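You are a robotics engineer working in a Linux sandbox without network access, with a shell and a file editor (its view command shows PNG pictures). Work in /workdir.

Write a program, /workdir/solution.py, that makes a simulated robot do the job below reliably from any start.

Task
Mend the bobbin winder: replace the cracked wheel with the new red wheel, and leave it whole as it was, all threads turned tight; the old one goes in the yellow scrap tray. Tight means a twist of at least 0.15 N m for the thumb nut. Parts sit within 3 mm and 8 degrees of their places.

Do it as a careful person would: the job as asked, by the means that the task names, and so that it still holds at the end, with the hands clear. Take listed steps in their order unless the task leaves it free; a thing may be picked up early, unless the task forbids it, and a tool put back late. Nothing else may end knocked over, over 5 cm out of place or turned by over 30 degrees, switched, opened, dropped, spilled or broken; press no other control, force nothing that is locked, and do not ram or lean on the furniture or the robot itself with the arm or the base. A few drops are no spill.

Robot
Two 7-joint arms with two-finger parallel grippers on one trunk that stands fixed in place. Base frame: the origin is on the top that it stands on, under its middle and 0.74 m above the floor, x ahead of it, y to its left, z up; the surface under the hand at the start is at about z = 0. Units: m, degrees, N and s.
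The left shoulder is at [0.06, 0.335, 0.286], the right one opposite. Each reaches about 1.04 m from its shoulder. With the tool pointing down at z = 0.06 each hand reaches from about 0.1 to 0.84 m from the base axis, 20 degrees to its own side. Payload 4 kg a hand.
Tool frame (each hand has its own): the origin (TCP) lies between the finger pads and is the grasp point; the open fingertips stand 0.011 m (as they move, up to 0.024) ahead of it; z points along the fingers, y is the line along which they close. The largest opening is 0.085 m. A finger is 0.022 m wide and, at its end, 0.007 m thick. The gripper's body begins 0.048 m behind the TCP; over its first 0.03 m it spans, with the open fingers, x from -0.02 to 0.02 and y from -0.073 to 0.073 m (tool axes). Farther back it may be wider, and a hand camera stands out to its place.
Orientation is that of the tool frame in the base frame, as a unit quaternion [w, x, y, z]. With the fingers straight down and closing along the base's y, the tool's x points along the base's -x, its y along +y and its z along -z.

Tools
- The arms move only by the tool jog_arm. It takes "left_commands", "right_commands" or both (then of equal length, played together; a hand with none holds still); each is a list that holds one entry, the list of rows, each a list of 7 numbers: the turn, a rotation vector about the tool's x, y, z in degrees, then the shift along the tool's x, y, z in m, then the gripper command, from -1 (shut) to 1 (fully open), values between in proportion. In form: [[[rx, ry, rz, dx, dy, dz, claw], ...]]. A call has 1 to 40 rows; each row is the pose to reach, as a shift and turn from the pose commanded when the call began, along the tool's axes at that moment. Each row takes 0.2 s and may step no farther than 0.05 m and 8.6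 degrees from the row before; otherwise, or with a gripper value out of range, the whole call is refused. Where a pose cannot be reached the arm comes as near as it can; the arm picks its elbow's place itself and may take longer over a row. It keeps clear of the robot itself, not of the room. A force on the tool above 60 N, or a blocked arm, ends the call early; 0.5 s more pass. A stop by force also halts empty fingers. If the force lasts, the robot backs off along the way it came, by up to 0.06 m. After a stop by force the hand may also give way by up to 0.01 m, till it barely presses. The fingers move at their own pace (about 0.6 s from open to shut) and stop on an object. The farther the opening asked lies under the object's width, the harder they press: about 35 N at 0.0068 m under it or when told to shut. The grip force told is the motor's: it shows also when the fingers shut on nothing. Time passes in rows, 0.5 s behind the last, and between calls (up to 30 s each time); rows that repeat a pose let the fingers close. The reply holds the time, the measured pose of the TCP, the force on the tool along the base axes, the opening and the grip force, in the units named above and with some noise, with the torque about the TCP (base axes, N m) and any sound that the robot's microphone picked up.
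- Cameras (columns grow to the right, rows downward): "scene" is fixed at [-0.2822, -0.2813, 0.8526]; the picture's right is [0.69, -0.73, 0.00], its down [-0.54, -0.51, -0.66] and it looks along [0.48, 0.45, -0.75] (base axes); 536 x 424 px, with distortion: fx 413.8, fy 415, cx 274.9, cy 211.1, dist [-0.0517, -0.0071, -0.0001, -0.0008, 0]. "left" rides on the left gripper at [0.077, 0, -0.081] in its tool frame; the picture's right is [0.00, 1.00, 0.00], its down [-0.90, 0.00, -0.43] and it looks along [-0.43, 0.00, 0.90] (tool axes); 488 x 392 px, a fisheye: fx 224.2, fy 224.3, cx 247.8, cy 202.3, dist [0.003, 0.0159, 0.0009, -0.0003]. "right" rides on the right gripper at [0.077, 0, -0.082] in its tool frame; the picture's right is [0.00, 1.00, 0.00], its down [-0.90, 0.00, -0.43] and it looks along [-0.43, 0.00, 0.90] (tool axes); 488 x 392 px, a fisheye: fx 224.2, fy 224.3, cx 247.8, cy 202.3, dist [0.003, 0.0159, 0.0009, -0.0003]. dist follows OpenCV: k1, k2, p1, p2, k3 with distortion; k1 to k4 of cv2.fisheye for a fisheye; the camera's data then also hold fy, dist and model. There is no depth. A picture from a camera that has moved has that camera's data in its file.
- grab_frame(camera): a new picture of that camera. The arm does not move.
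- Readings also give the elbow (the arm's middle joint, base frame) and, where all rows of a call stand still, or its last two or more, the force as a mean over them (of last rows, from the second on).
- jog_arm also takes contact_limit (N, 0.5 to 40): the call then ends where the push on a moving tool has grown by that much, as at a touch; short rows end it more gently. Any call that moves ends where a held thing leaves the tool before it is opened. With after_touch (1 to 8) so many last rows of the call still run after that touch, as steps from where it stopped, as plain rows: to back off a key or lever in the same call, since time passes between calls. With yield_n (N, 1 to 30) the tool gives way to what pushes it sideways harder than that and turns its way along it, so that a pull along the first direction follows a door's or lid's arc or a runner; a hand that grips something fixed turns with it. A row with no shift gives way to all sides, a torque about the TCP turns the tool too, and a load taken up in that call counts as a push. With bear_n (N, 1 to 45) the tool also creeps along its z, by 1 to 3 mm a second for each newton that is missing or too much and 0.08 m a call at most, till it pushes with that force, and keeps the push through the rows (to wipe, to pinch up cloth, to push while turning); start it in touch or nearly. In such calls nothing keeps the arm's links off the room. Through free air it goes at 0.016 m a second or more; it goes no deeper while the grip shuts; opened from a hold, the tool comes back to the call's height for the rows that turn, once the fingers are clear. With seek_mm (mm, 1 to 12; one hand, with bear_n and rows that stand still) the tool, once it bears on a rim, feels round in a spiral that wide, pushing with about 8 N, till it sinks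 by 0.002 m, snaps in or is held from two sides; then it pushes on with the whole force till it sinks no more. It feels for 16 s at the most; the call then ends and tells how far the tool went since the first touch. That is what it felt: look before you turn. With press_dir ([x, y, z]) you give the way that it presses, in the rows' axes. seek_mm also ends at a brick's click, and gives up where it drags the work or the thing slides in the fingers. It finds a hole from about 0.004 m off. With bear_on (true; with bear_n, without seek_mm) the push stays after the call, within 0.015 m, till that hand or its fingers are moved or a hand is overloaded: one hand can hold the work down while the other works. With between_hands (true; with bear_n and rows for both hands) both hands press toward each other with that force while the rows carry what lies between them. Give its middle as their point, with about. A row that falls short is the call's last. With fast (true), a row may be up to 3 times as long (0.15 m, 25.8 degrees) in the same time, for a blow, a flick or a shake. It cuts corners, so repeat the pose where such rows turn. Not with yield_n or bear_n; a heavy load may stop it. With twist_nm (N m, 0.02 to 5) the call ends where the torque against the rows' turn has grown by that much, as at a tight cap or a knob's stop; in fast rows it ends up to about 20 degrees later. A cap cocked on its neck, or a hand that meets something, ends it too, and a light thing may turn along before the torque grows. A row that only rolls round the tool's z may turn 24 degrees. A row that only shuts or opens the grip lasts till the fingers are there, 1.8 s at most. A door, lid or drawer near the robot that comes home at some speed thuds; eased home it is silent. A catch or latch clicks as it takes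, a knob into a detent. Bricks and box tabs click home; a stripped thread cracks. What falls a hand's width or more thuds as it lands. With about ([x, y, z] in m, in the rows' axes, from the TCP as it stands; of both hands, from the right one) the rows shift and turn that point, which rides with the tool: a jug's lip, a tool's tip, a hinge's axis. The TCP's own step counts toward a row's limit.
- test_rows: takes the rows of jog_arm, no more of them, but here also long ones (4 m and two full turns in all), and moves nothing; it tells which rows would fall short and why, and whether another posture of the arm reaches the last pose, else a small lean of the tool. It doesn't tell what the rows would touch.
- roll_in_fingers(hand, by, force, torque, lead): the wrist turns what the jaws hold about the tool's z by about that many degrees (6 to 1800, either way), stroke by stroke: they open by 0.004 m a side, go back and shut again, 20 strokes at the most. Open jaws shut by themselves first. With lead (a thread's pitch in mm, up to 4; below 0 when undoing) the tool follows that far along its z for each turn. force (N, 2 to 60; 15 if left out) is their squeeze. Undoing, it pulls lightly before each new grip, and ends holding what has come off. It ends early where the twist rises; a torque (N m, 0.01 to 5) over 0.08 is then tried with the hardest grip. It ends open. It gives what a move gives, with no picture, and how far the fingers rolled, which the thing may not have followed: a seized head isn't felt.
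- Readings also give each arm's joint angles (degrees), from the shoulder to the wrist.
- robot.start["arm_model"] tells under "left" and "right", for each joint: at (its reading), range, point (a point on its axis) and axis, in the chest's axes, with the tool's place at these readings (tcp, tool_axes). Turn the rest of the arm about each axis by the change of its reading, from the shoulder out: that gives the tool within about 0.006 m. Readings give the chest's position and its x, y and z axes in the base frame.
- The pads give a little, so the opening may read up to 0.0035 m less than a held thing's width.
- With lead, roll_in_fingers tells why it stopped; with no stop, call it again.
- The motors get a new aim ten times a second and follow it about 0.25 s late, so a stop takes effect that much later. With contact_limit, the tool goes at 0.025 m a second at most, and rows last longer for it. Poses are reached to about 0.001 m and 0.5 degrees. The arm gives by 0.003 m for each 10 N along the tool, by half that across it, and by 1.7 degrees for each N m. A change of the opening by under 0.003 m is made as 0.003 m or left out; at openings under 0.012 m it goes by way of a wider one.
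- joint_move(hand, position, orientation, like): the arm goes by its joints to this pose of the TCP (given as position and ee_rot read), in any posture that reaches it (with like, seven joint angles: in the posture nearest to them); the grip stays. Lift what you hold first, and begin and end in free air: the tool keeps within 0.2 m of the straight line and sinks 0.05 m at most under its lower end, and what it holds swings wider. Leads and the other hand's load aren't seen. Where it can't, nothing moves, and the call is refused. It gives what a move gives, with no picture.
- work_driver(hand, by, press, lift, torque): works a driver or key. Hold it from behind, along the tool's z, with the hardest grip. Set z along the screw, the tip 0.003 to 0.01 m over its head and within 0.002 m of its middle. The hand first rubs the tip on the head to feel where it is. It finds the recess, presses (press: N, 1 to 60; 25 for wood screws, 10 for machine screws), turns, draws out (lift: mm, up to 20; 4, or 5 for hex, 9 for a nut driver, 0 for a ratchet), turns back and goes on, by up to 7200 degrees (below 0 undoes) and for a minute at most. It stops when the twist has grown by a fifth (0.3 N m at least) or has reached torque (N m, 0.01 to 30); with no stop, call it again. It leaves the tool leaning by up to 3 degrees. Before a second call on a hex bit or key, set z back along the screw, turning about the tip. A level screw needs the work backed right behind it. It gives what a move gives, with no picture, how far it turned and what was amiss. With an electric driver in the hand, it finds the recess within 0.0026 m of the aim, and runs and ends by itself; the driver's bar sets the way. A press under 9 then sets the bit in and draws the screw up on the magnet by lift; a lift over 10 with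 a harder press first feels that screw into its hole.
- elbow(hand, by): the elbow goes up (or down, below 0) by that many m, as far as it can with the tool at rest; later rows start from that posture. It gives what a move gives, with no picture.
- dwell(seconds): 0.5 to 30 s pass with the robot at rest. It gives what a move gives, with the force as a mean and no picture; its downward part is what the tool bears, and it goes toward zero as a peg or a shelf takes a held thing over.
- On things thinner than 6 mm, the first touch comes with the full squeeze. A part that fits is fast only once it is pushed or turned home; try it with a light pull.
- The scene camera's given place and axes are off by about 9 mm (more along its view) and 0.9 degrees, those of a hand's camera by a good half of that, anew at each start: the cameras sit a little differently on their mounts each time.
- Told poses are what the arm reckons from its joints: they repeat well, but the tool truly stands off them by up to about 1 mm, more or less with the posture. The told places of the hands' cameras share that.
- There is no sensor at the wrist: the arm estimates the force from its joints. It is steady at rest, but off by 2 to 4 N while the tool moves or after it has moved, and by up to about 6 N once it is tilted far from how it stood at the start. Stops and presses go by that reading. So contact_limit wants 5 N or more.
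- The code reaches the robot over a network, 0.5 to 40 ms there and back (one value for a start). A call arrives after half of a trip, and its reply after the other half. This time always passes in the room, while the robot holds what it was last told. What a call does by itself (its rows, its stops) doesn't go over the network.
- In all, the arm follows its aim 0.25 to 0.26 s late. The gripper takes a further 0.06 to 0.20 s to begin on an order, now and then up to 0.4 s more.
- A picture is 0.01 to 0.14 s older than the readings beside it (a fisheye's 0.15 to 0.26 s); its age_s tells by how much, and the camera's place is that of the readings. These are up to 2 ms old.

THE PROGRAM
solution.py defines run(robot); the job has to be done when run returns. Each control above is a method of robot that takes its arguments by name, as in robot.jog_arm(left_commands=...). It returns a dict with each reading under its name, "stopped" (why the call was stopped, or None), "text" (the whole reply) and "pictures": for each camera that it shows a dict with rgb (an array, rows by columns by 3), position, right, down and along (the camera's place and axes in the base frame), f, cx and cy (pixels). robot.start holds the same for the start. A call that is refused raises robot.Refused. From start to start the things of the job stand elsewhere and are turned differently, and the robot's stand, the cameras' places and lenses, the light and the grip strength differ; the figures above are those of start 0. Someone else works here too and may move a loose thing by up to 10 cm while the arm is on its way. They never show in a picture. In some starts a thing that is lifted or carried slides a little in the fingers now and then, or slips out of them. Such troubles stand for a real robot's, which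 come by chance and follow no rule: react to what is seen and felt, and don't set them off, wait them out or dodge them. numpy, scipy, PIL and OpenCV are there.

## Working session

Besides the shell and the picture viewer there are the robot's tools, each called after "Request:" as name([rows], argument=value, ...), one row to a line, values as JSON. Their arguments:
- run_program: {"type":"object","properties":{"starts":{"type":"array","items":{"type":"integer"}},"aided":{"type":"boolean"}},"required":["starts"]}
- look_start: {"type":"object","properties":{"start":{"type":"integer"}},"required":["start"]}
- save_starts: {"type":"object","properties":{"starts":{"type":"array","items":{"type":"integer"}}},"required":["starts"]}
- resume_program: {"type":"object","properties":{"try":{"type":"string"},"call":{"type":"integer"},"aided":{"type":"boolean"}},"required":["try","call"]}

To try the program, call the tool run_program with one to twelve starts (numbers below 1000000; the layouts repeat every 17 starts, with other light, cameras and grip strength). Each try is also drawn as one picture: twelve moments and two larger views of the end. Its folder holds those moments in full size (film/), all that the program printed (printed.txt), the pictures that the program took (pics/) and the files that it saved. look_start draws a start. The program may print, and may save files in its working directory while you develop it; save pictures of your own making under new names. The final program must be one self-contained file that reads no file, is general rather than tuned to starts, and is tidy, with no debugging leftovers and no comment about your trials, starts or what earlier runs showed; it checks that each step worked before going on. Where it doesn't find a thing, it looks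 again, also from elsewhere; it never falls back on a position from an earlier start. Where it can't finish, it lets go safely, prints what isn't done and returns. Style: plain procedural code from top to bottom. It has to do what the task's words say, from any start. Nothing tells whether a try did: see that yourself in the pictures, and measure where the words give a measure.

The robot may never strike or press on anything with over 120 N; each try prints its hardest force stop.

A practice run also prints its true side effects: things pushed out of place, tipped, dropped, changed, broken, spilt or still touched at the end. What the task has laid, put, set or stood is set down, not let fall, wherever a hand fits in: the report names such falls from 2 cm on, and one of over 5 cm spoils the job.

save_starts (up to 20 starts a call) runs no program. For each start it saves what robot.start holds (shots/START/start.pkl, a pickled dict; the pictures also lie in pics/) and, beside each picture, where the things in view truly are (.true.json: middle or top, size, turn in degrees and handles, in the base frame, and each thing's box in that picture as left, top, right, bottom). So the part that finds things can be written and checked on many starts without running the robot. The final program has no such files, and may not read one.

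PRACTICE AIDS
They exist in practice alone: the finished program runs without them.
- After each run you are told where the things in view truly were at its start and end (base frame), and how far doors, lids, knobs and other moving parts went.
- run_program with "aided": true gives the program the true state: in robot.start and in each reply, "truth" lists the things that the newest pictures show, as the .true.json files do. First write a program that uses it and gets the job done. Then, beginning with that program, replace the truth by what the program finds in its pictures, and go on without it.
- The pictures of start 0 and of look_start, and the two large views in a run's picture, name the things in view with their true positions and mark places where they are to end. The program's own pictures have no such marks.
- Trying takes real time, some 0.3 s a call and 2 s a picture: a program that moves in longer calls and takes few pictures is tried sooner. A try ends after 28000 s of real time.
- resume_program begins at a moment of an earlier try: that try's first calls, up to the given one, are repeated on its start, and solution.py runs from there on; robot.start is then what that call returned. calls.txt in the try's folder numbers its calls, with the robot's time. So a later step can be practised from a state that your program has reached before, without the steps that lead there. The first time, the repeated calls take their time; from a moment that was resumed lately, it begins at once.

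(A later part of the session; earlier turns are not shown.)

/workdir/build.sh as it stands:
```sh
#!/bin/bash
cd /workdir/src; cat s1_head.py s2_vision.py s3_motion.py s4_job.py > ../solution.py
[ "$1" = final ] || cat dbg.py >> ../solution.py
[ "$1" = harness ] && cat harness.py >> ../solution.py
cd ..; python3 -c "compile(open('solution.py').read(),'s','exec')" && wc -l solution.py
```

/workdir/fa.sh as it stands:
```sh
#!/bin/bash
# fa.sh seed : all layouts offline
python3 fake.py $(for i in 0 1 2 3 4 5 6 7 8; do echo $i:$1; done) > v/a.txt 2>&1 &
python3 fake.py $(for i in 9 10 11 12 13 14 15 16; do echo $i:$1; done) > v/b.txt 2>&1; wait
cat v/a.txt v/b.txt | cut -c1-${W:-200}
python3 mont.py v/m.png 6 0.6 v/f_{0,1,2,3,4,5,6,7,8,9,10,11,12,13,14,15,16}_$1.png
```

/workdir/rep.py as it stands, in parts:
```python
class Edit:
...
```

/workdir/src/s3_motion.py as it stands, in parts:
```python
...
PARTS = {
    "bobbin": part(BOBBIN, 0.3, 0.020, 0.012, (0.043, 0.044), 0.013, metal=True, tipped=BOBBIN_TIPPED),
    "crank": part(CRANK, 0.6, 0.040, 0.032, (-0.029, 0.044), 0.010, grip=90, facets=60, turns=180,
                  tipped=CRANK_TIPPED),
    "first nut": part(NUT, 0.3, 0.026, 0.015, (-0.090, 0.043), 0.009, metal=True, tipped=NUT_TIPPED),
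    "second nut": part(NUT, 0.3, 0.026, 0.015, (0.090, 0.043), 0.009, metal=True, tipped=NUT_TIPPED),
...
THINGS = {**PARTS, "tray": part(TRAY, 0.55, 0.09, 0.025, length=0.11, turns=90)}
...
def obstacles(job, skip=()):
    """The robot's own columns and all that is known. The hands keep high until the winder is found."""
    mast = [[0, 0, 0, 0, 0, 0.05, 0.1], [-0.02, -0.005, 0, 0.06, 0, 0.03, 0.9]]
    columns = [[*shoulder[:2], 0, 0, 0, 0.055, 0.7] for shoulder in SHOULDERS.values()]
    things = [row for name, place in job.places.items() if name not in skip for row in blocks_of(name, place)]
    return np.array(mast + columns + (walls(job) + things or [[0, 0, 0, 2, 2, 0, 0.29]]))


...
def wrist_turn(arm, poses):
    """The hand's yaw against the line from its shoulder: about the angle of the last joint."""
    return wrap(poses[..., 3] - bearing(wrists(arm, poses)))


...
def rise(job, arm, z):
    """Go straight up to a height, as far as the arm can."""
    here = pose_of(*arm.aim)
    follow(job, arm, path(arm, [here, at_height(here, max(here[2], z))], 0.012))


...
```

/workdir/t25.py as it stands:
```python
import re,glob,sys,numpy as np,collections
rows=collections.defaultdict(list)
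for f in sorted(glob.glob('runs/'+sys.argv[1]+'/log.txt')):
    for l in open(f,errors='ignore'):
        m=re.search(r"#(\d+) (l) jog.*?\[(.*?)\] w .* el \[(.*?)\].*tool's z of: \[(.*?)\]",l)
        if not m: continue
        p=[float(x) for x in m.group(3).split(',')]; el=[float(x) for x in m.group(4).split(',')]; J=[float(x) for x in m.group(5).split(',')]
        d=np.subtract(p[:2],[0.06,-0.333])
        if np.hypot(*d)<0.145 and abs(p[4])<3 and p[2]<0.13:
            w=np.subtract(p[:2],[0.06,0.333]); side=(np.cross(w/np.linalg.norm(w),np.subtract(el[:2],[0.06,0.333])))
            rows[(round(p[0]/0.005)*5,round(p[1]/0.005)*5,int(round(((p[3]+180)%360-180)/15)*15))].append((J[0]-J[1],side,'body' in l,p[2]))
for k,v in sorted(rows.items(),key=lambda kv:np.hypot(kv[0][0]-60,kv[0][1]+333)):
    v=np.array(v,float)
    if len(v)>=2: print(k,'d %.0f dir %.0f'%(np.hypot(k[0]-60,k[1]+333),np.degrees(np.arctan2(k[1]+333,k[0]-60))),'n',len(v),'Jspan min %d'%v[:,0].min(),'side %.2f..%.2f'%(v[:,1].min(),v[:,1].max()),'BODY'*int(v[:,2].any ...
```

```bash
cd /workdir; cat > /tmp/e.py <<'EOF'
from rep import Edit
e=Edit('s4_job.py')
e('''    thing, blocks = THINGS[name], obstacles(job, [name])
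    shape = tipped or thing.on_table''','''    thing, blocks = THINGS[name], obstacles(job, [name] if name in PARTS else THINGS)
    shape = tipped or thing.on_table''')
e=Edit('s3_motion.py')
e('''    """Whether the arm can take the poses, elbow up and off the walls, without leaning backward."""''',
'''    """Whether the arm can take the poses without leaning backward, with its elbow up and off the
    walls, and with its wrist clear of the other shoulder."""''')
e('''    return ((span > 0.25) & (span < 0.722) & (rise[..., 0] < np.radians(88)) & (elbow_room > 0.11)
            & (wrist_bend > np.cos(np.radians(112))) & (abs(wrist_turn(arm, poses)) < 160))''',
'''    wrist_room = np.hypot(wrist[..., 0], wrist[..., 1] + 2 * arm.shoulder[1])
    return ((span > 0.25) & (span < 0.722) & (rise[..., 0] < np.radians(88)) & (elbow_room > 0.11)
            & (wrist_room > 0.126) & (wrist_bend > np.cos(np.radians(112))) & (abs(wrist_turn(arm, poses)) < 160))''')
EOF
PYTHONPATH=. python3 /tmp/e.py; ./build.sh; time ./fa.sh 0
```

```text
1543 solution.py
0 0 OK t 623 cpu 3/8 pics 19 gap (0.0022, 'scrap', [0.147, -0.136, 0.029, 45.0, -7.0]) downs ['rbob', 'rcra', 'rfir', 'rsec', 'rcov', 'rcra']
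1 0 OK t 655 cpu 3/9 pics 20 gap (0.0025, 'scrap', [0.421, -0.499, 0.029, 15.0, 0.0]) downs ['lbob', 'lcra', 'lfir', 'lsec', 'lcov', 'lcra', 'rcra']
2 0 OK t 648 cpu 2/6 pics 19 gap (0.0018, 'scrap', [0.364, -0.373, 0.029, -60.0, 14.0]) downs ['lbob', 'lcra', 'lfir', 'lsec', 'lcov', 'lcra']
     no route 150 left [  0.125   0.078   0.077 -85.191  -0.   ] [  0.23   -0.252   0.109 -45.      0.   ]
3 0 OK t 624 cpu 2/6 pics 19 gap (0.0022, 'scrap', [0.147, -0.136, 0.029, 45.0, -7.0]) downs ['rbob', 'rcra', 'rfir', 'rsec', 'rcov', 'rcra']
4 0 OK t 627 cpu 2/6 pics 19 gap (0.0039, 'scrap', [0.196, -0.365, 0.03, -45.0, -0.0]) downs ['lbob', 'lcra', 'lfir', 'lsec', 'lcov', 'lcra']
5 0 OK t 632 cpu 2/6 pics 19 gap (0.0022, 'scrap', [0.386, -0.333, 0.029, -60.0, 7.0]) downs ['lbob', 'lcra', 'lfir', 'lsec', 'lcov', 'lcra']
6 0 OK t 665 cpu 3/9 pics 20 gap (0.0025, 'scrap', [0.421, -0.499, 0.029, 15.0, -0.0]) downs ['lbob', 'lcra', 'lfir', 'lsec', 'lcov', 'lcra', 'rcra']
7 0 OK t 653 cpu 3/9 pics 20 gap (0.0025, 'scrap', [0.421, -0.499, 0.029, 15.0, -0.0]) downs ['lbob', 'lcra', 'lfir', 'lsec', 'lcov', 'lcra', 'rcra']
8 0 OK t 656 cpu 3/9 pics 20 gap (0.0025, 'scrap', [0.421, -0.499, 0.029, 15.0, 0.0]) downs ['lbob', 'lcra', 'lfir', 'lsec', 'lcov', 'lcra', 'rcra']
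9 0 OK t 653 cpu 3/10 pics 20 gap (0.0025, 'scrap', [0.421, -0.499, 0.029, 15.0, -0.0]) downs ['lbob', 'lcra', 'lfir', 'lsec', 'lcov', 'lcra', 'rcra']
10 0 OK t 621 cpu 3/6 pics 19 gap (0.0039, 'scrap', [0.233, -0.113, 0.03, 105.0, 0.0]) downs ['rbob', 'rcra', 'rfir', 'rsec', 'rcov', 'rcra']
11 0 OK t 702 cpu 3/9 pics 21 gap (0.0046, 'scrap', [0.425, -0.498, 0.032, 15.0, -9.0]) downs ['lbob', 'lcra', 'lfir', 'lsec', 'lcov', 'lcra', 'rcra', 'lred']
     no route 150 left [  0.173  -0.41    0.062 253.      8.   ] [  -0.054   -0.175    0.062 -105.       8.   ]
12 0 OK t 677 cpu 3/9 pics 20 gap (0.0025, 'scrap', [0.421, -0.499, 0.029, 15.0, 0.0]) downs ['lbob', 'lcra', 'lfir', 'lsec', 'lcov', 'lcra', 'rcra']
     no route 150 left [  0.23   -0.252   0.095 -45.     -0.   ] [  0.125   0.078   0.06  270.      0.   ]
     no route 450 left [  0.23   -0.252   0.095 -45.     -0.   ] [  0.125   0.078   0.06  270.      0.   ]
     no route 150 left [  0.23   -0.252   0.095 -45.     -0.   ] [  0.155   0.093   0.06  255.      0.   ]
     no route 450 left [  0.23   -0.252   0.095 -45.     -0.   ] [  0.155   0.093   0.06  255.      0.   ]
13 0 OK t 667 cpu 3/10 pics 20 gap (0.0025, 'scrap', [0.421, -0.499, 0.029, 15.0, 0.0]) downs ['lbob', 'lcra', 'lfir', 'lsec', 'lcov', 'lcra', 'rcra']
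14 0 OK t 623 cpu 3/7 pics 19 gap (0.0022, 'scrap', [0.147, -0.136, 0.029, 45.0, -7.0]) downs ['rbob', 'rcra', 'rfir', 'rsec', 'rcov', 'rcra']
15 0 OK t 622 cpu 2/6 pics 19 gap (0.0018, 'scrap', [0.286, -0.41, 0.029, 255.0, 14.0]) downs ['lbob', 'lcra', 'lfir', 'lsec', 'lcov', 'lcra']
16 0 OK t 679 cpu 4/8 pics 19 gap (0.0018, 'scrap', [0.309, -0.403, 0.029, -75.0, 14.0]) downs ['lbob', 'lcra', 'lfir', 'lsec', 'lcov', 'lcra']
     no route 150 left [ 0.166 -0.188  0.092 56.53   0.   ] [  0.11    0.078   0.062 371.53    0.   ]
     no route 150 left [ 0.11   0.078  0.077 11.53   0.   ] [  0.294  -0.316   0.12  285.      0.   ]
     no route 450 left [ 0.11   0.078  0.077 11.53   0.   ] [  0.294  -0.316   0.12  285.      0.   ]
     no route 150 left [ 0.294 -0.316  0.092  4.809  0.   ] [ 0.17   0.093  0.062 19.809  0.   ]
     no route 450 left [ 0.294 -0.316  0.092  4.809  0.   ] [ 0.17   0.093  0.062 19.809  0.   ]
     no route 150 left [ 0.294 -0.316  0.092  4.809  0.   ] [  0.155   0.093   0.062 244.809   0.   ]
     no route 450 left [  0.11    0.078   0.062 -78.47   -0.   ] [  0.166  -0.188   0.092 315.      0.   ]
     no route 150 left [  0.11    0.078   0.062 -78.47   -0.   ] [  0.166  -0.188   0.092 255.      0.   ]
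     no route 450 left [  0.11    0.078   0.062 -78.47   -0.   ] [  0.166  -0.188   0.092 255.      0.   ]
     no route 150 left [  0.11    0.078   0.062 -78.47   -0.   ] [  0.166  -0.188   0.092 345.      0.   ]
     no route 450 left [  0.11    0.078   0.062 -78.47   -0.   ] [  0.166  -0.188   0.092 345.      0.   ]
     no route 150 left [  0.11    0.078   0.062 -78.47   -0.   ] [  0.166  -0.188   0.092 210.      0.   ]
real	1m8.423s
user	2m2.557s
sys	0m7.831s
```

View /workdir/v/m.png

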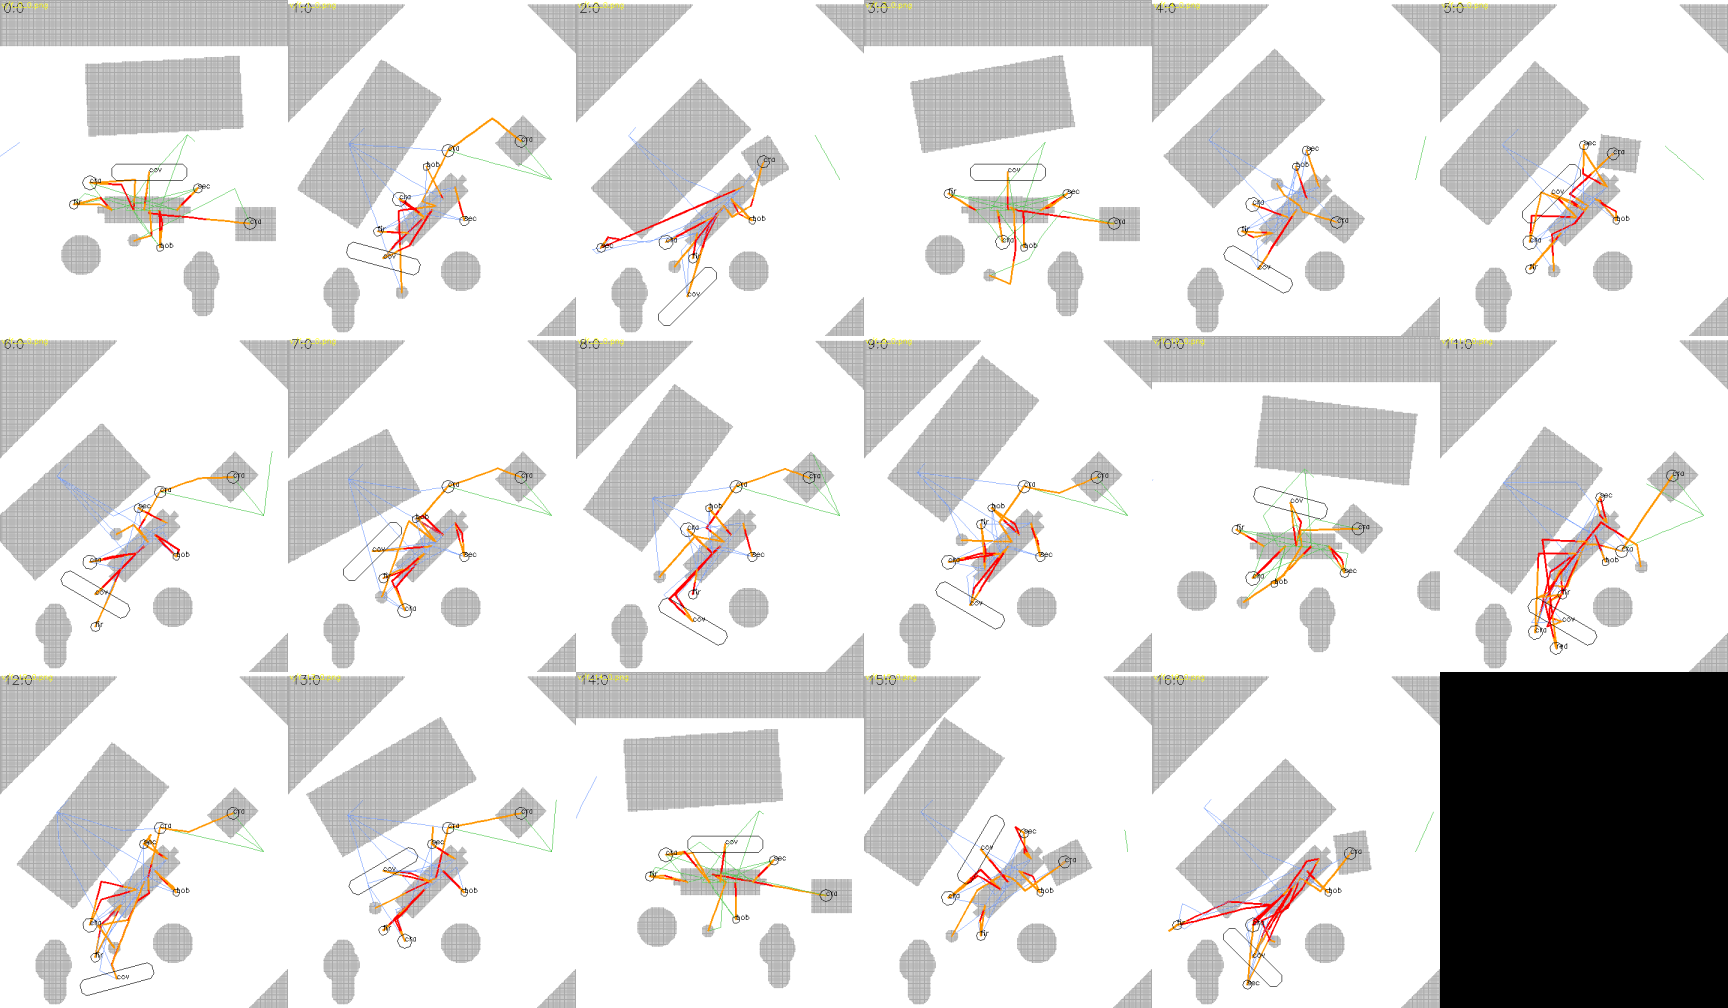

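```bash
cd /workdir; cat fake.py; cat lay.py | head -40
```

```text
"""Kinematic stand-in: tests planning only. usage: fake.py layout[:seed] ..."""
import os; os.environ["OMP_NUM_THREADS"]=os.environ["OPENBLAS_NUM_THREADS"]="1"
import sys,json,glob,pickle,time,numpy as np,cv2
from dev import module
from types import SimpleNamespace as NS
from scipy.spatial.transform import Rotation
np.set_printoptions(suppress=True)
def layout(s):
    T={}
    for f in glob.glob(f'shots/{s}/pics/*.true.json'):
        for t in json.load(open(f))['things']:
            if 'centre' in t: T[t['name']]=np.array([*t['centre'][:2],0,t['yaw']],float)
    l=T['leaflet']; a=np.radians(l[3]); l[:2]-=0.099*np.array([-np.sin(a),np.cos(a)])
    return {'winder':T['winder cover'],'leaflet':l,'tray':T['yellow scrap tray'],'red wheel':T['red wheel']}
def simulate(s,seed=0,verbose=False):
    g=module('s1_head.py','s2_vision.py','s3_motion.py','s4_job.py'); G=NS(**g); W=layout(s); rng=np.random.default_rng(seed)
    for n in G.PARTS:
        if n!='red wheel': W[n]=G.seat_of(W['winder'],n)
    st=pickle.load(open(f'shots/{s}/start.pkl','rb')); S=NS(t=0,job=None,log=[],trace=[],worst=(1,''),step='',pics=0,thread={n:0 for n in G.NUTS})
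    A={h:NS(p=np.array(st[h+'_position']),r=Rotation.from_quat(np.roll(st[h+'_ee_rot'],-1)),w=0.085,held=None) for h in('left','right')}
    def reply(stopped=None):
        d={'stopped':stopped,'text':'','time_s':S.t}
        for h,a in A.items(): d.update({h+'_position':a.p.copy(),h+'_ee_rot':np.roll(a.r.as_quat(),1),h+'_gripper_width':a.w,h+'_elbow':G.SHOULDERS[h]+[0,0,0.4]})
        return d
    def say(*a):
        S.log.append(' '.join(map(str,a)))
        if verbose: print('%5.0f'%S.t,*a)
    def bump(n,far):
        for _ in range(200):
            p=W[n].copy(); p[:2]+=rng.uniform(0.3*far,far)*G.heading(rng.uniform(0,360)); p[2]=0; p[3]+=rng.uniform(-30,30)
            B=G.obstacles(NS(places={k:v for k,v in W.items() if k!=n})); rim=G.placed(p,G.THINGS[n].rim)
            v=(rim[:,:2]-W['winder'][:2])@G.heading(W['winder'][3]+90)
            if G.beside(rim,B).min()>(0.01 if far>0.07 else 0.0) and v.min()>-0.23: W[n]=p; return True
    class R:
        class Refused(Exception): pass
        start=reply()
        def test_rows(self,**k): return {'text':'every row is in reach'}
        def roll_in_fingers(self,hand,**k):
            A[hand].held=None; A[hand].w=0.034; return reply('torque asked')
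        def jog_arm(self,left_commands=None,right_commands=None,contact_limit=None,**k):
            h='left' if left_commands else 'right'; a=A[h]; rows=np.array((left_commands or right_commands)[0]); p0,r0=a.p.copy(),a.r; prev=np.zeros(7)
            assert len(rows)<=40 and abs(rows[:,6]).max()<=1.0001
            arm=[x for x in (S.job.worker,S.job.helper) if x.name==h][0]
            for row in rows:
                d=(Rotation.from_rotvec(prev[:3],degrees=True).inv()*Rotation.from_rotvec(row[:3],degrees=True)).as_rotvec(degrees=True)
                assert np.linalg.norm(row[3:6]-prev[3:6])<=0.05 and (np.linalg.norm(d)<=8.6 or np.linalg.norm(d[:2])<0.1),(row,prev)
                prev=row; S.t+=0.2; p,r=p0+r0.apply(row[3:6]),r0*Rotation.from_rotvec(row[:3],degrees=True); w=(row[6]+1)*0.0425
                if w>0.01: a.held=None; a.w=w
                elif not a.held and a.w>0.01:
                    tip=a.p+a.r.apply([0,0,0.02]); c=[n for n in G.PARTS if np.linalg.norm(W[n][:3]+[0,0,0.005]-tip)<0.012+(0.04 if n=='cover' and abs(W[n][2]+0.004-tip[2])<0.004 else 0)]
                    c.sort(key=lambda n:abs(W[n][2]+0.004-tip[2])+0.1*np.linalg.norm(W[n][:2]-tip[:2]))
                    a.w=G.PARTS[c[0]].width if c else 0
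                    if c: a.held=(c[0],a.r.inv().apply(W[c[0]][:3]-a.p),W[c[0]][3]-G.pose_of(a.p,a.r)[3])
                if a.held:
                    n,off,turn=a.held; q=p+r.apply(off); seat=G.seat_of(W['winder'],n)
                    floor=seat[2] if G.apart(q,seat)<0.004 else 0.004 if G.apart(q,W['tray'])<0.04 else 0
                    if n in G.NUTS and floor>0.04 and n not in S.job.threaded: floor+=0.006
                    if contact_limit and q[2]<floor-0.0005 and p[2]<a.p[2]: return reply('touch')
                    if contact_limit and n in G.NUTS and S.step=='put_back' and p[2]>a.p[2] and S.thread[n]: return reply('touch')
                    if 'bear_n' in k and n in G.NUTS: S.thread[n]=1
                    W[n]=np.array([*q,G.pose_of(p,r)[3]+turn])
                    if seed and arm.load and not contact_limit and rng.random()<0.004:
                        keep=W[n]; 
                        if bump(n,0.05): a.held=None; a.w=0; a.p,a.r=p,r; say('SLIP',n,W[n].round(3)); return reply('left')
                a.p,a.r=p,r; pose=G.pose_of(p,r); S.trace.append((h,pose,a.held and a.held[0]))
                if not G.in_reach(S.job,arm,pose) and S.t>9: say('out of reach',h,pose.round(3))
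                if not contact_limit and 'bear_n' not in k and S.t>6 and not (a.held and a.held[0] in S.job.threaded):
                    skip=[n for n in G.PARTS if (a.held and n==a.held[0]) or G.apart(W[n],p)<0.05 and n!='cover' and p[2]<W[n][2]+0.06 or n=='cover' and G.apart(W[n],p)<0.045 and p[2]<W[n][2]+0.05]
                    gap=G.clearance(pose[None],G.hand_balls(arm,a.w),G.obstacles(NS(places=W),skip))[0]
                    if gap<S.worst[0] and not (G.apart(p,W['winder'])<0.1 and p[2]<0.095): S.worst=(round(float(gap),4),S.step,pose.round(3).tolist())
            S.t+=0.5
            return reply()
    def look(arm): S.pics+=1; return NS(told=(np.zeros(3),np.eye(3)))
    def locate(views,shape,*a,**k): return (W['winder'] if shape is G.WINDER else W['leaflet']).copy(),2
    def search_table(job,views,name,around,reach,tipped=None):
        if tipped: return around,-1
        if seed and reach<0.05 and rng.random()<0.12 and not (name=='tray' and not job.active.load) and bump(name,0.1): say('MOVED',name,W[name].round(3))
        p=W[name].copy()
        return (np.array([*p[:2],0,p[3]]),0.3) if G.apart(p,around)<reach*1.2 else (around,-0.3)
    def bare(views):
        cells=G.grid(range(G.MAP_SIZE[0]),range(G.MAP_SIZE[1]))*G.MAP_CELL+G.MAP_CORNER
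        ok=(G.beside(cells,G.obstacles(NS(places=W))).min(axis=1)>0.004)&((cells-W['winder'][:2])@G.heading(W['winder'][3]+90)>-0.24)
        return G.MAP_CELL*cv2.distanceTransform(np.uint8(ok.reshape(G.MAP_SIZE)),cv2.DIST_L2,5)
    g.update(rate_all=lambda *a:[0],look=look,locate=locate,search_table=search_table,search_heaps=lambda job,v,n,a,*r:(a,-1),map_bare_table=bare,fit_mount=lambda v,w:(np.zeros(6),w),
             check_hold=lambda arm:None,sight=lambda v,n,p,r:(p,0.3),print=say)
    def persist(job,step,args):
        S.job=job; S.step=step.__name__
        def st(job,*a):
            try: return step(job,*a)
            except G.Setback as e: say('SETBACK',S.step,args,e); raise
        G.persist(job,st,args)
    g['persist']=persist
    def find_route(job,arm,goal,opening,count):
        t=time.time(); r=G.find_route(job,arm,goal,opening,count); S.cpu=getattr(S,'cpu',0)+time.time()-t
        if r is None: say('no route',count,arm.name,G.pose_of(*arm.aim).round(3),goal.round(3))
        elif verbose>1: print(arm.name,arm.load and arm.load.name,r.round(3).tolist())
        return r
    g['find_route']=find_route
    def set_down(job,arm,pose,*a):
        if verbose: print('set_down',arm.name,arm.load.name,pose.round(3))
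        S.__dict__.setdefault('downs',[]).append((arm.name,arm.load.name,pose)); return G.set_down(job,arm,pose,*a)
    g['set_down']=set_down
    W0={k:v.copy() for k,v in W.items()}
    t=time.time(); G.run(R())
    im=np.full((560,480,3),255,np.uint8); px=lambda p:(int(240+(W['winder'][1]-p[1])*600),int(350-(p[0]-W['winder'][0])*600))
    cells=G.grid(np.arange(-0.2,0.8,0.003),np.arange(-0.7,0.7,0.003)); 
    for c in cells[G.beside(cells,G.obstacles(NS(places=W0))).min(axis=1)<0]: cv2.circle(im,px(c),1,(170,170,170),-1)
    for (h,p,l),(h2,q,_) in zip(S.trace,S.trace[1:]):
        if h==h2: cv2.line(im,px(p),px(q),((0,0,255) if p[2]>0.1 else (0,150,255)) if l else (255,160,120) if h=='left' else (80,200,80),2 if l else 1)
    for h,n,p in getattr(S,'downs',[]):
        cv2.polylines(im,[cv2.convexHull(np.int32([px(q) for q in G.placed(np.array([*p[:2],0,p[3]]),G.PARTS[n].rim)]))],1,(0,0,0)); cv2.putText(im,n[:3],px(p),0,0.4,(0,0,0))
    cv2.putText(im,f'{s}:{seed}',(5,20),0,0.7,(0,0,0)); cv2.imwrite(f'v/f_{s}_{seed}.png',im)
    ok=any('mended' in l for l in S.log)
    print(s,seed,'OK' if ok else 'FAIL','t %.0f cpu %.0f/%.0f pics %d'%(S.t,S.cpu,time.time()-t,S.pics),'gap',S.worst,'downs',[h[0]+n[:3] for h,n,p in getattr(S,'downs',[])],flush=True)
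    if not verbose:
        L=[l for l in S.log if 'mended' not in l and not l.startswith(('SLIP','MOVED')) and not any(w in l for w in('slipped','is not where'))] if ok else S.log
        for l in (L[:6]+L[-6:] if len(L)>12 else L): print('    ',l[:170])
if __name__=='__main__':
    v=sys.argv.count('-v')
    for a in sys.argv[1:]:
        if a!='-v': simulate(*map(int,a.split(':')),verbose=v)
import json,glob,pickle,sys
for s in range(17):
    th={}
    for c in ['scene','right','left']:
        d=json.load(open(f'shots/{s}/pics/000_{c}.true.json'))
        for t in d['things']:
            th[(t['name'],tuple(t.get('centre',t.get('top'))))]=t
    d=pickle.load(open(f'shots/{s}/start.pkl','rb'))
    print('start',s,'L',d['left_position'],'R',d['right_position'],'chest',d['chest position'],'cam',d['pictures']['scene']['position'])
    for k in sorted(th):
        t=th[k]; print('    ',k,t['size'],t['yaw'],t.get('tilt'),t.get('foot_top_z'))
```

```bash
cd /workdir; for m in 0.0 0.122; do sed -i "s/(wrist_room > [0-9.]*)/(wrist_room > $m)/" src/s3_motion.py; echo == $m; (python3 fake.py 2 11 > v/a.txt &  python3 fake.py 12 16 > v/b.txt; wait); cat v/a.txt v/b.txt | cut -c1-150; for l in 2 11 12 16; do cp v/f_${l}_0.png v/g_${l}_$m.png; done; done; python3 mont.py v/m.png 4 0.9 v/g_{2,11,12,16}_0.0.png v/g_{2,11,12,16}_0.122.png; python3 t25.py '01[3-8]_*'
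```

```text
== 0.0
2 0 OK t 639 cpu 2/6 pics 19 gap (0.0018, 'scrap', [0.364, -0.373, 0.029, -60.0, 14.0]) downs ['lbob', 'lcra', 'lfir', 'lsec', 'lcov', 'lcra']
11 0 OK t 700 cpu 2/9 pics 21 gap (0.0046, 'scrap', [0.425, -0.498, 0.032, 15.0, -9.0]) downs ['lbob', 'lcra', 'lfir', 'lsec', 'lcov', 'lcra', 'rcra',
12 0 OK t 664 cpu 2/9 pics 20 gap (0.0025, 'scrap', [0.421, -0.499, 0.029, 15.0, -0.0]) downs ['lbob', 'lcra', 'lfir', 'lsec', 'lcov', 'lcra', 'rcra']
16 0 OK t 665 cpu 2/6 pics 19 gap (0.0018, 'scrap', [0.309, -0.403, 0.029, -75.0, 14.0]) downs ['lbob', 'lcra', 'lfir', 'lsec', 'lcov', 'lcra']
     no route 150 left [ 0.125  0.078  0.077 19.809  0.   ] [  0.23   -0.252   0.109 -45.      0.   ]
     no route 150 left [ 0.166 -0.188  0.12  19.03   0.   ] [ 0.125  0.078  0.091 19.809  0.   ]
     no route 150 left [ 0.125  0.078  0.062 19.809  0.   ] [  0.294  -0.316   0.092 285.      0.   ]
== 0.122
2 0 OK t 635 cpu 2/6 pics 19 gap (0.0018, 'scrap', [0.364, -0.373, 0.029, -60.0, 14.0]) downs ['lbob', 'lcra', 'lfir', 'lsec', 'lcov', 'lcra']
11 0 OK t 704 cpu 2/8 pics 21 gap (0.0046, 'scrap', [0.425, -0.498, 0.032, 15.0, -9.0]) downs ['lbob', 'lcra', 'lfir', 'lsec', 'lcov', 'lcra', 'rcra',
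12 0 OK t 666 cpu 3/9 pics 20 gap (0.0025, 'scrap', [0.421, -0.499, 0.029, 15.0, 0.0]) downs ['lbob', 'lcra', 'lfir', 'lsec', 'lcov', 'lcra', 'rcra']
16 0 OK t 664 cpu 3/6 pics 19 gap (0.0018, 'scrap', [0.309, -0.403, 0.029, -75.0, 14.0]) downs ['lbob', 'lcra', 'lfir', 'lsec', 'lcov', 'lcra']
     no route 150 left [ 0.294 -0.316  0.092  4.809  0.   ] [ 0.125  0.078  0.062 19.809  0.   ]
     no route 450 left [ 0.294 -0.316  0.092  4.809  0.   ] [ 0.125  0.078  0.062 19.809  0.   ]
     no route 150 left [ 0.294 -0.316  0.092  4.809  0.   ] [  0.11    0.078   0.062 274.809   0.   ]
     no route 150 left [  0.11    0.078   0.077 -85.191  -0.   ] [  0.23   -0.252   0.109 -45.      0.   ]
     no route 150 left [ 0.166 -0.188  0.12  19.03   0.   ] [  0.11    0.078   0.091 -85.191   0.   ]
     no route 450 left [ 0.166 -0.188  0.12  19.03   0.   ] [  0.11    0.078   0.091 -85.191   0.   ]
     no route 150 left [ 0.11   0.078  0.062 19.809  0.   ] [  0.294  -0.316   0.092 285.      0.   ]
     no route 450 left [ 0.11   0.078  0.062 19.809  0.   ] [  0.294  -0.316   0.092 285.      0.   ]
(-25, -270, 180) d 106 dir 143 n 5 Jspan min 20 side 0.20..0.20 
(-25, -265, 180) d 109 dir 141 n 6 Jspan min 20 side 0.19..0.20 
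(170, -330, 45) d 110 dir 2 n 3 Jspan min 10 side 0.05..0.05 
(165, -300, -15) d 110 dir 17 n 3 Jspan min 10 side 0.14..0.14 BODY
(170, -325, 45) d 110 dir 4 n 2 Jspan min 10 side 0.05..0.05 
(100, -230, 30) d 110 dir 69 n 5 Jspan min 10 side -0.04..-0.01 
(170, -315, -15) d 111 dir 9 n 3 Jspan min 20 side 0.10..0.10 
(170, -315, 15) d 111 dir 9 n 2 Jspan min 0 side 0.02..0.11 BODY
(145, -260, 30) d 112 dir 41 n 8 Jspan min 10 side 0.12..0.15 
(170, -310, -15) d 112 dir 12 n 15 Jspan min 20 side -0.05..0.17 BODY
(170, -310, 15) d 112 dir 12 n 10 Jspan min 0 side -0.06..0.16 BODY
(70, -220, 60) d 113 dir 85 n 5 Jspan min 30 side -0.05..-0.05 
(170, -300, 15) d 115 dir 17 n 2 Jspan min 110 side -0.07..-0.07 
(120, -235, 15) d 115 dir 59 n 6 Jspan min 10 side -0.05..-0.00 
(120, -235, 30) d 115 dir 59 n 5 Jspan min 20 side -0.03..0.01 
(145, -255, 30) d 115 dir 43 n 2 Jspan min 110 side 0.13..0.13 
(-25, -255, 180) d 115 dir 137 n 4 Jspan min 90 side -0.02..-0.02 
(175, -320, -45) d 116 dir 6 n 5 Jspan min 110 side 0.05..0.06 
(170, -295, 15) d 116 dir 19 n 6 Jspan min 110 side -0.07..-0.03 
(170, -295, 0) d 116 dir 19 n 4 Jspan min 110 side -0.02..-0.02 
(-35, -265, 150) d 117 dir 144 n 5 Jspan min 120 side 0.20..0.21 
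(155, -265, 15) d 117 dir 36 n 2 Jspan min 50 side -0.04..-0.04 BODY
(25, -220, 135) d 118 dir 107 n 6 Jspan min 120 side 0.21..0.22 
(-35, -260, 150) d 120 dir 142 n 3 Jspan min 140 side 0.20..0.21 
(180, -310, 15) d 122 dir 11 n 4 Jspan min 110 side 0.02..0.15 
(180, -310, 0) d 122 dir 11 n 4 Jspan min 120 side 0.03..0.04 
(-30, -250, 165) d 122 dir 137 n 5 Jspan min 210 side 0.21..0.22 
(65, -210, 45) d 123 dir 88 n 6 Jspan min 80 side 0.12..0.13 
(70, -210, 60) d 123 dir 85 n 3 Jspan min 110 side -0.07..-0.07 
(-40, -260, 165) d 124 dir 144 n 4 Jspan min 130 side 0.20..0.21 
(-40, -260, 150) d 124 dir 144 n 3 Jspan min 130 side 0.20..0.21 
(75, -210, 60) d 124 dir 83 n 2 Jspan min 100 side -0.09..-0.07 
(20, -215, -135) d 125 dir 109 n 6 Jspan min 180 side 0.18..0.18 
(185, -340, -30) d 125 dir -3 n 10 Jspan min 140 side -0.03..0.05 
(185, -340, -15) d 125 dir -3 n 4 Jspan min 220 side 0.06..0.06 
(185, -355, -45) d 127 dir -10 n 103 Jspan min 100 side -0.07..0.10 
(185, -355, -60) d 127 dir -10 n 9 Jspan min 140 side -0.06..-0.01 
(185, -310, 45) d 127 dir 10 n 5 Jspan min 230 side -0.04..-0.04 
(185, -360, -60) d 128 dir -12 n 3 Jspan min 240 side -0.05..-0.01 
(185, -360, -45) d 128 dir -12 n 74 Jspan min 140 side -0.06..0.09 
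(95, -210, 45) d 128 dir 74 n 19 Jspan min 120 side -0.08..0.20 
(95, -210, 30) d 128 dir 74 n 11 Jspan min 150 side 0.14..0.15 
(95, -210, -45) d 128 dir 74 n 8 Jspan min 150 side 0.19..0.20 
(100, -210, 0) d 129 dir 72 n 6 Jspan min 150 side 0.16..0.17 
(100, -210, -45) d 129 dir 72 n 7 Jspan min 150 side 0.19..0.20 
(95, -205, 45) d 133 dir 75 n 15 Jspan min 130 side -0.07..0.15 
(190, -365, -45) d 134 dir -14 n 5 Jspan min 250 side 0.01..0.01 
(140, -220, 45) d 138 dir 55 n 6 Jspan min 140 side -0.10..-0.09 
(195, -365, -45) d 139 dir -13 n 4 Jspan min 250 side -0.06..-0.03 
(195, -365, -60) d 139 dir -13 n 8 Jspan min 260 side -0.04..-0.03 
(80, -195, -45) d 139 dir 82 n 8 Jspan min 130 side 0.01..0.23 
(200, -330, -120) d 140 dir 1 n 9 Jspan min 250 side 0.03..0.07 
(200, -340, -45) d 140 dir -3 n 10 Jspan min 270 side -0.07..-0.03 
(200, -340, -135) d 140 dir -3 n 5 Jspan min 250 side 0.05..0.07 
(200, -340, -120) d 140 dir -3 n 5 Jspan min 250 side 0.02..0.02 
(200, -345, -135) d 141 dir -5 n 4 Jspan min 230 side 0.08..0.08 
(200, -345, -75) d 141 dir -5 n 5 Jspan min 230 side 0.08..0.09 
(200, -345, -45) d 141 dir -5 n 3 Jspan min 270 side -0.03..-0.03 
(200, -355, -135) d 142 dir -9 n 22 Jspan min 230 side 0.02..0.11 
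(200, -355, 0) d 142 dir -9 n 9 Jspan min 230 side 0.09..0.10 
(200, -355, -60) d 142 dir -9 n 9 Jspan min 270 side 0.00..0.00 
(95, -195, -30) d 142 dir 76 n 7 Jspan min 140 side -0.01..0.14 
(200, -365, -30) d 144 dir -13 n 3 Jspan min 270 side -0.04..-0.04 
(20, -195, -135) d 144 dir 106 n 3 Jspan min 220 side 0.22..0.22 
(80, -190, -45) d 144 dir 82 n 37 Jspan min 0 side -0.10..0.23 /workdir/t25.py:10: DeprecationWarning: Arrays of 2-dimensional vectors are deprecated. Use arrays of 3-dimensional vectors instead. (deprecated in NumPy 2.0)
  w=np.subtract(p[:2],[0.06,0.333]); side=(np.cross(w/np.linalg.norm(w),np.subtract(el[:2],[0.06,0.333])))
```

View /workdir/v/m.png

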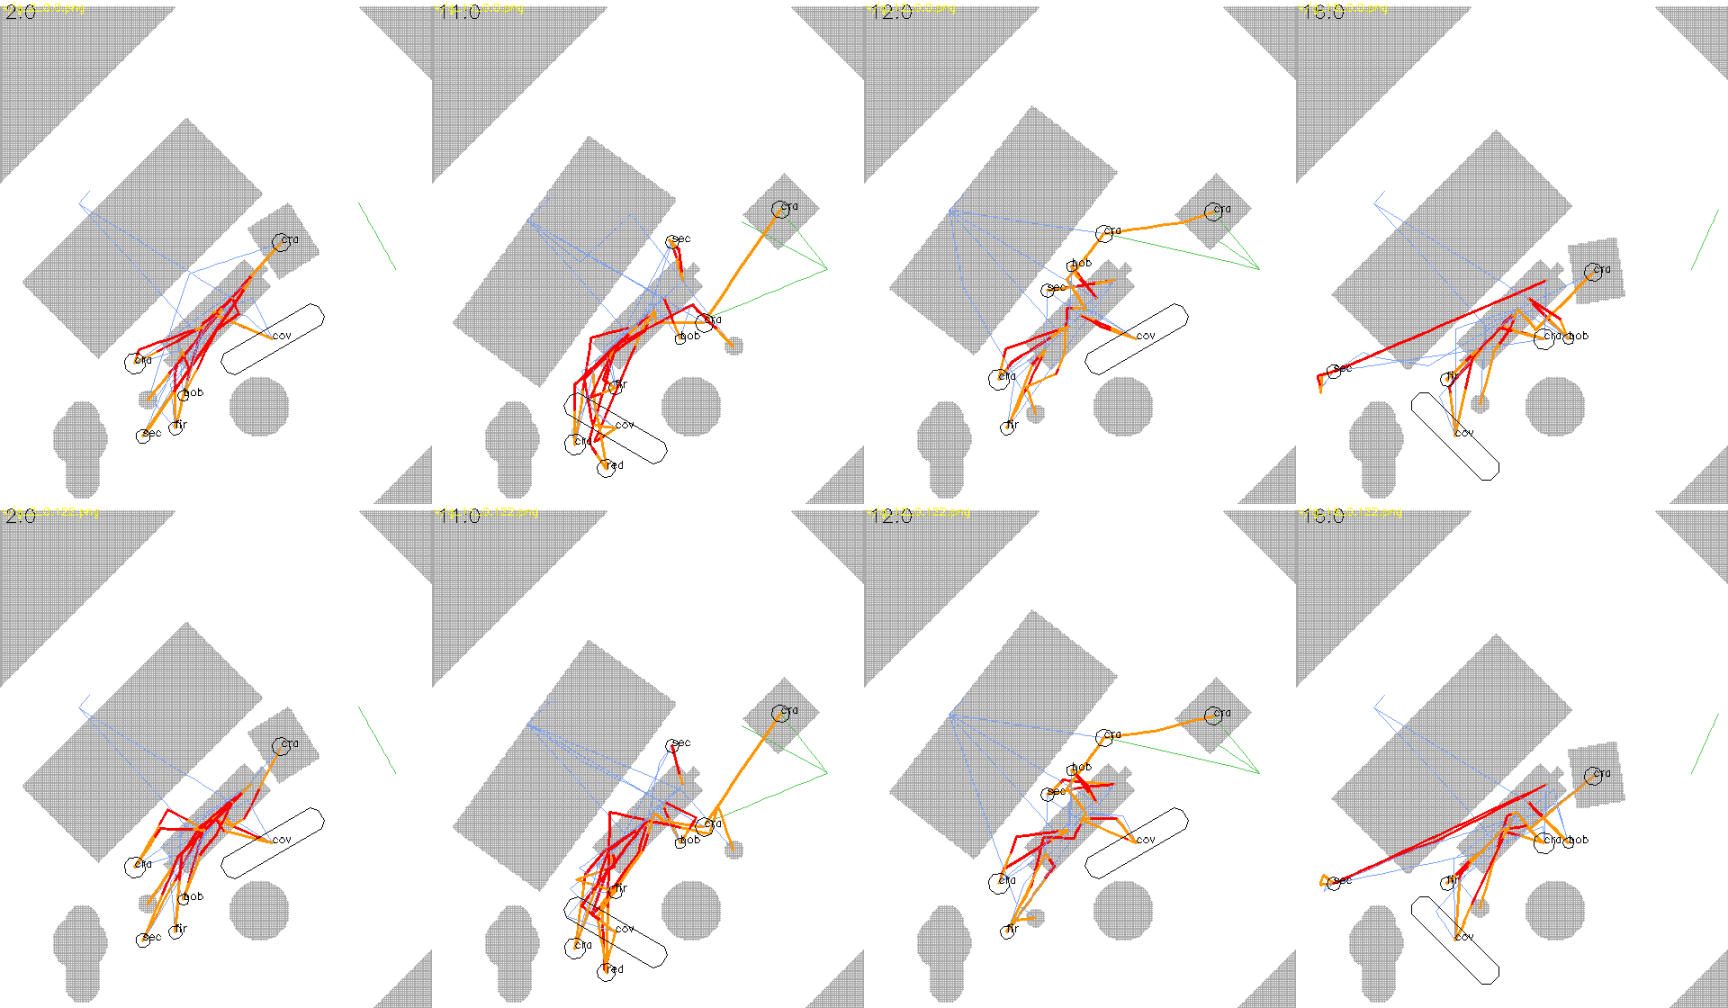

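```bash
cd /workdir; sed -i "s/(wrist_room > [0-9.]*)/(wrist_room > 0.121)/" src/s3_motion.py; ./build.sh; W=130 ./fa.sh 1 | grep -v 'no route'
```

```text
1543 solution.py
0 1 OK t 621 cpu 3/8 pics 19 gap (0.0022, 'scrap', [0.147, -0.136, 0.029, 45.0, -7.0]) downs ['rbob', 'rcra', 'rfir', 'rsec', 'rco
1 1 OK t 650 cpu 3/10 pics 20 gap (0.0025, 'scrap', [0.421, -0.499, 0.029, 15.0, 0.0]) downs ['lbob', 'lcra', 'lfir', 'lsec', 'lco
2 1 OK t 667 cpu 3/7 pics 25 gap (0.0018, 'scrap', [0.364, -0.373, 0.029, -60.0, 14.0]) downs ['lbob', 'lcra', 'lfir', 'lsec', 'lc
3 1 OK t 639 cpu 3/8 pics 22 gap (0.0022, 'scrap', [0.147, -0.136, 0.029, 45.0, -7.0]) downs ['rbob', 'rcra', 'rfir', 'rsec', 'rco
4 1 OK t 668 cpu 3/8 pics 29 gap (0.0018, 'scrap', [0.231, -0.436, 0.029, -75.0, 14.0]) downs ['lbob', 'lcra', 'lfir', 'lsec', 'lc
     out of reach left [  0.196  -0.365   0.109 -45.     -0.   ]
     out of reach left [  0.196  -0.365   0.12  -45.     -0.   ]
5 1 OK t 637 cpu 3/6 pics 22 gap (0.0022, 'scrap', [0.386, -0.333, 0.029, -60.0, 7.0]) downs ['lbob', 'lcra', 'lfir', 'lsec', 'lco
6 1 OK t 668 cpu 3/8 pics 20 gap (0.0025, 'scrap', [0.421, -0.499, 0.029, 15.0, -0.0]) downs ['lbob', 'lcra', 'lfir', 'lsec', 'lco
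7 1 OK t 736 cpu 4/12 pics 33 gap (0.0039, 'scrap', [0.421, -0.499, 0.03, 15.0, -0.0]) downs ['lbob', 'lcra', 'lfir', 'lsec', 'lco
8 1 OK t 649 cpu 3/8 pics 20 gap (0.0025, 'scrap', [0.421, -0.499, 0.029, 15.0, 0.0]) downs ['lbob', 'lcra', 'lfir', 'lsec', 'lcov
9 1 OK t 647 cpu 3/11 pics 20 gap (0.0025, 'scrap', [0.421, -0.499, 0.029, 15.0, 0.0]) downs ['lbob', 'lcra', 'lfir', 'lsec', 'lco
10 1 OK t 625 cpu 3/7 pics 19 gap (0.0039, 'scrap', [0.233, -0.113, 0.03, 105.0, 0.0]) downs ['rbob', 'rcra', 'rfir', 'rsec', 'rco
11 1 OK t 728 cpu 3/10 pics 24 gap (0.0046, 'scrap', [0.425, -0.498, 0.032, 15.0, -9.0]) downs ['lbob', 'lcra', 'lfir', 'lsec', 'l
12 1 OK t 684 cpu 3/10 pics 23 gap (0.0025, 'scrap', [0.421, -0.499, 0.029, 15.0, -0.0]) downs ['lbob', 'lcra', 'lfir', 'lsec', 'l
13 1 OK t 665 cpu 3/9 pics 20 gap (0.0025, 'scrap', [0.421, -0.499, 0.029, 15.0, -0.0]) downs ['lbob', 'lcra', 'lfir', 'lsec', 'lc
14 1 OK t 640 cpu 3/7 pics 22 gap (0.0022, 'scrap', [0.147, -0.136, 0.029, 45.0, -7.0]) downs ['rbob', 'rcra', 'rfir', 'rsec', 'rc
15 1 OK t 624 cpu 2/6 pics 19 gap (0.0018, 'scrap', [0.286, -0.41, 0.029, 255.0, 14.0]) downs ['lbob', 'lcra', 'lfir', 'lsec', 'lc
16 1 OK t 663 cpu 3/7 pics 19 gap (0.0018, 'scrap', [0.309, -0.403, 0.029, -75.0, 14.0]) downs ['lbob', 'lcra', 'lfir', 'lsec', 'l
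```

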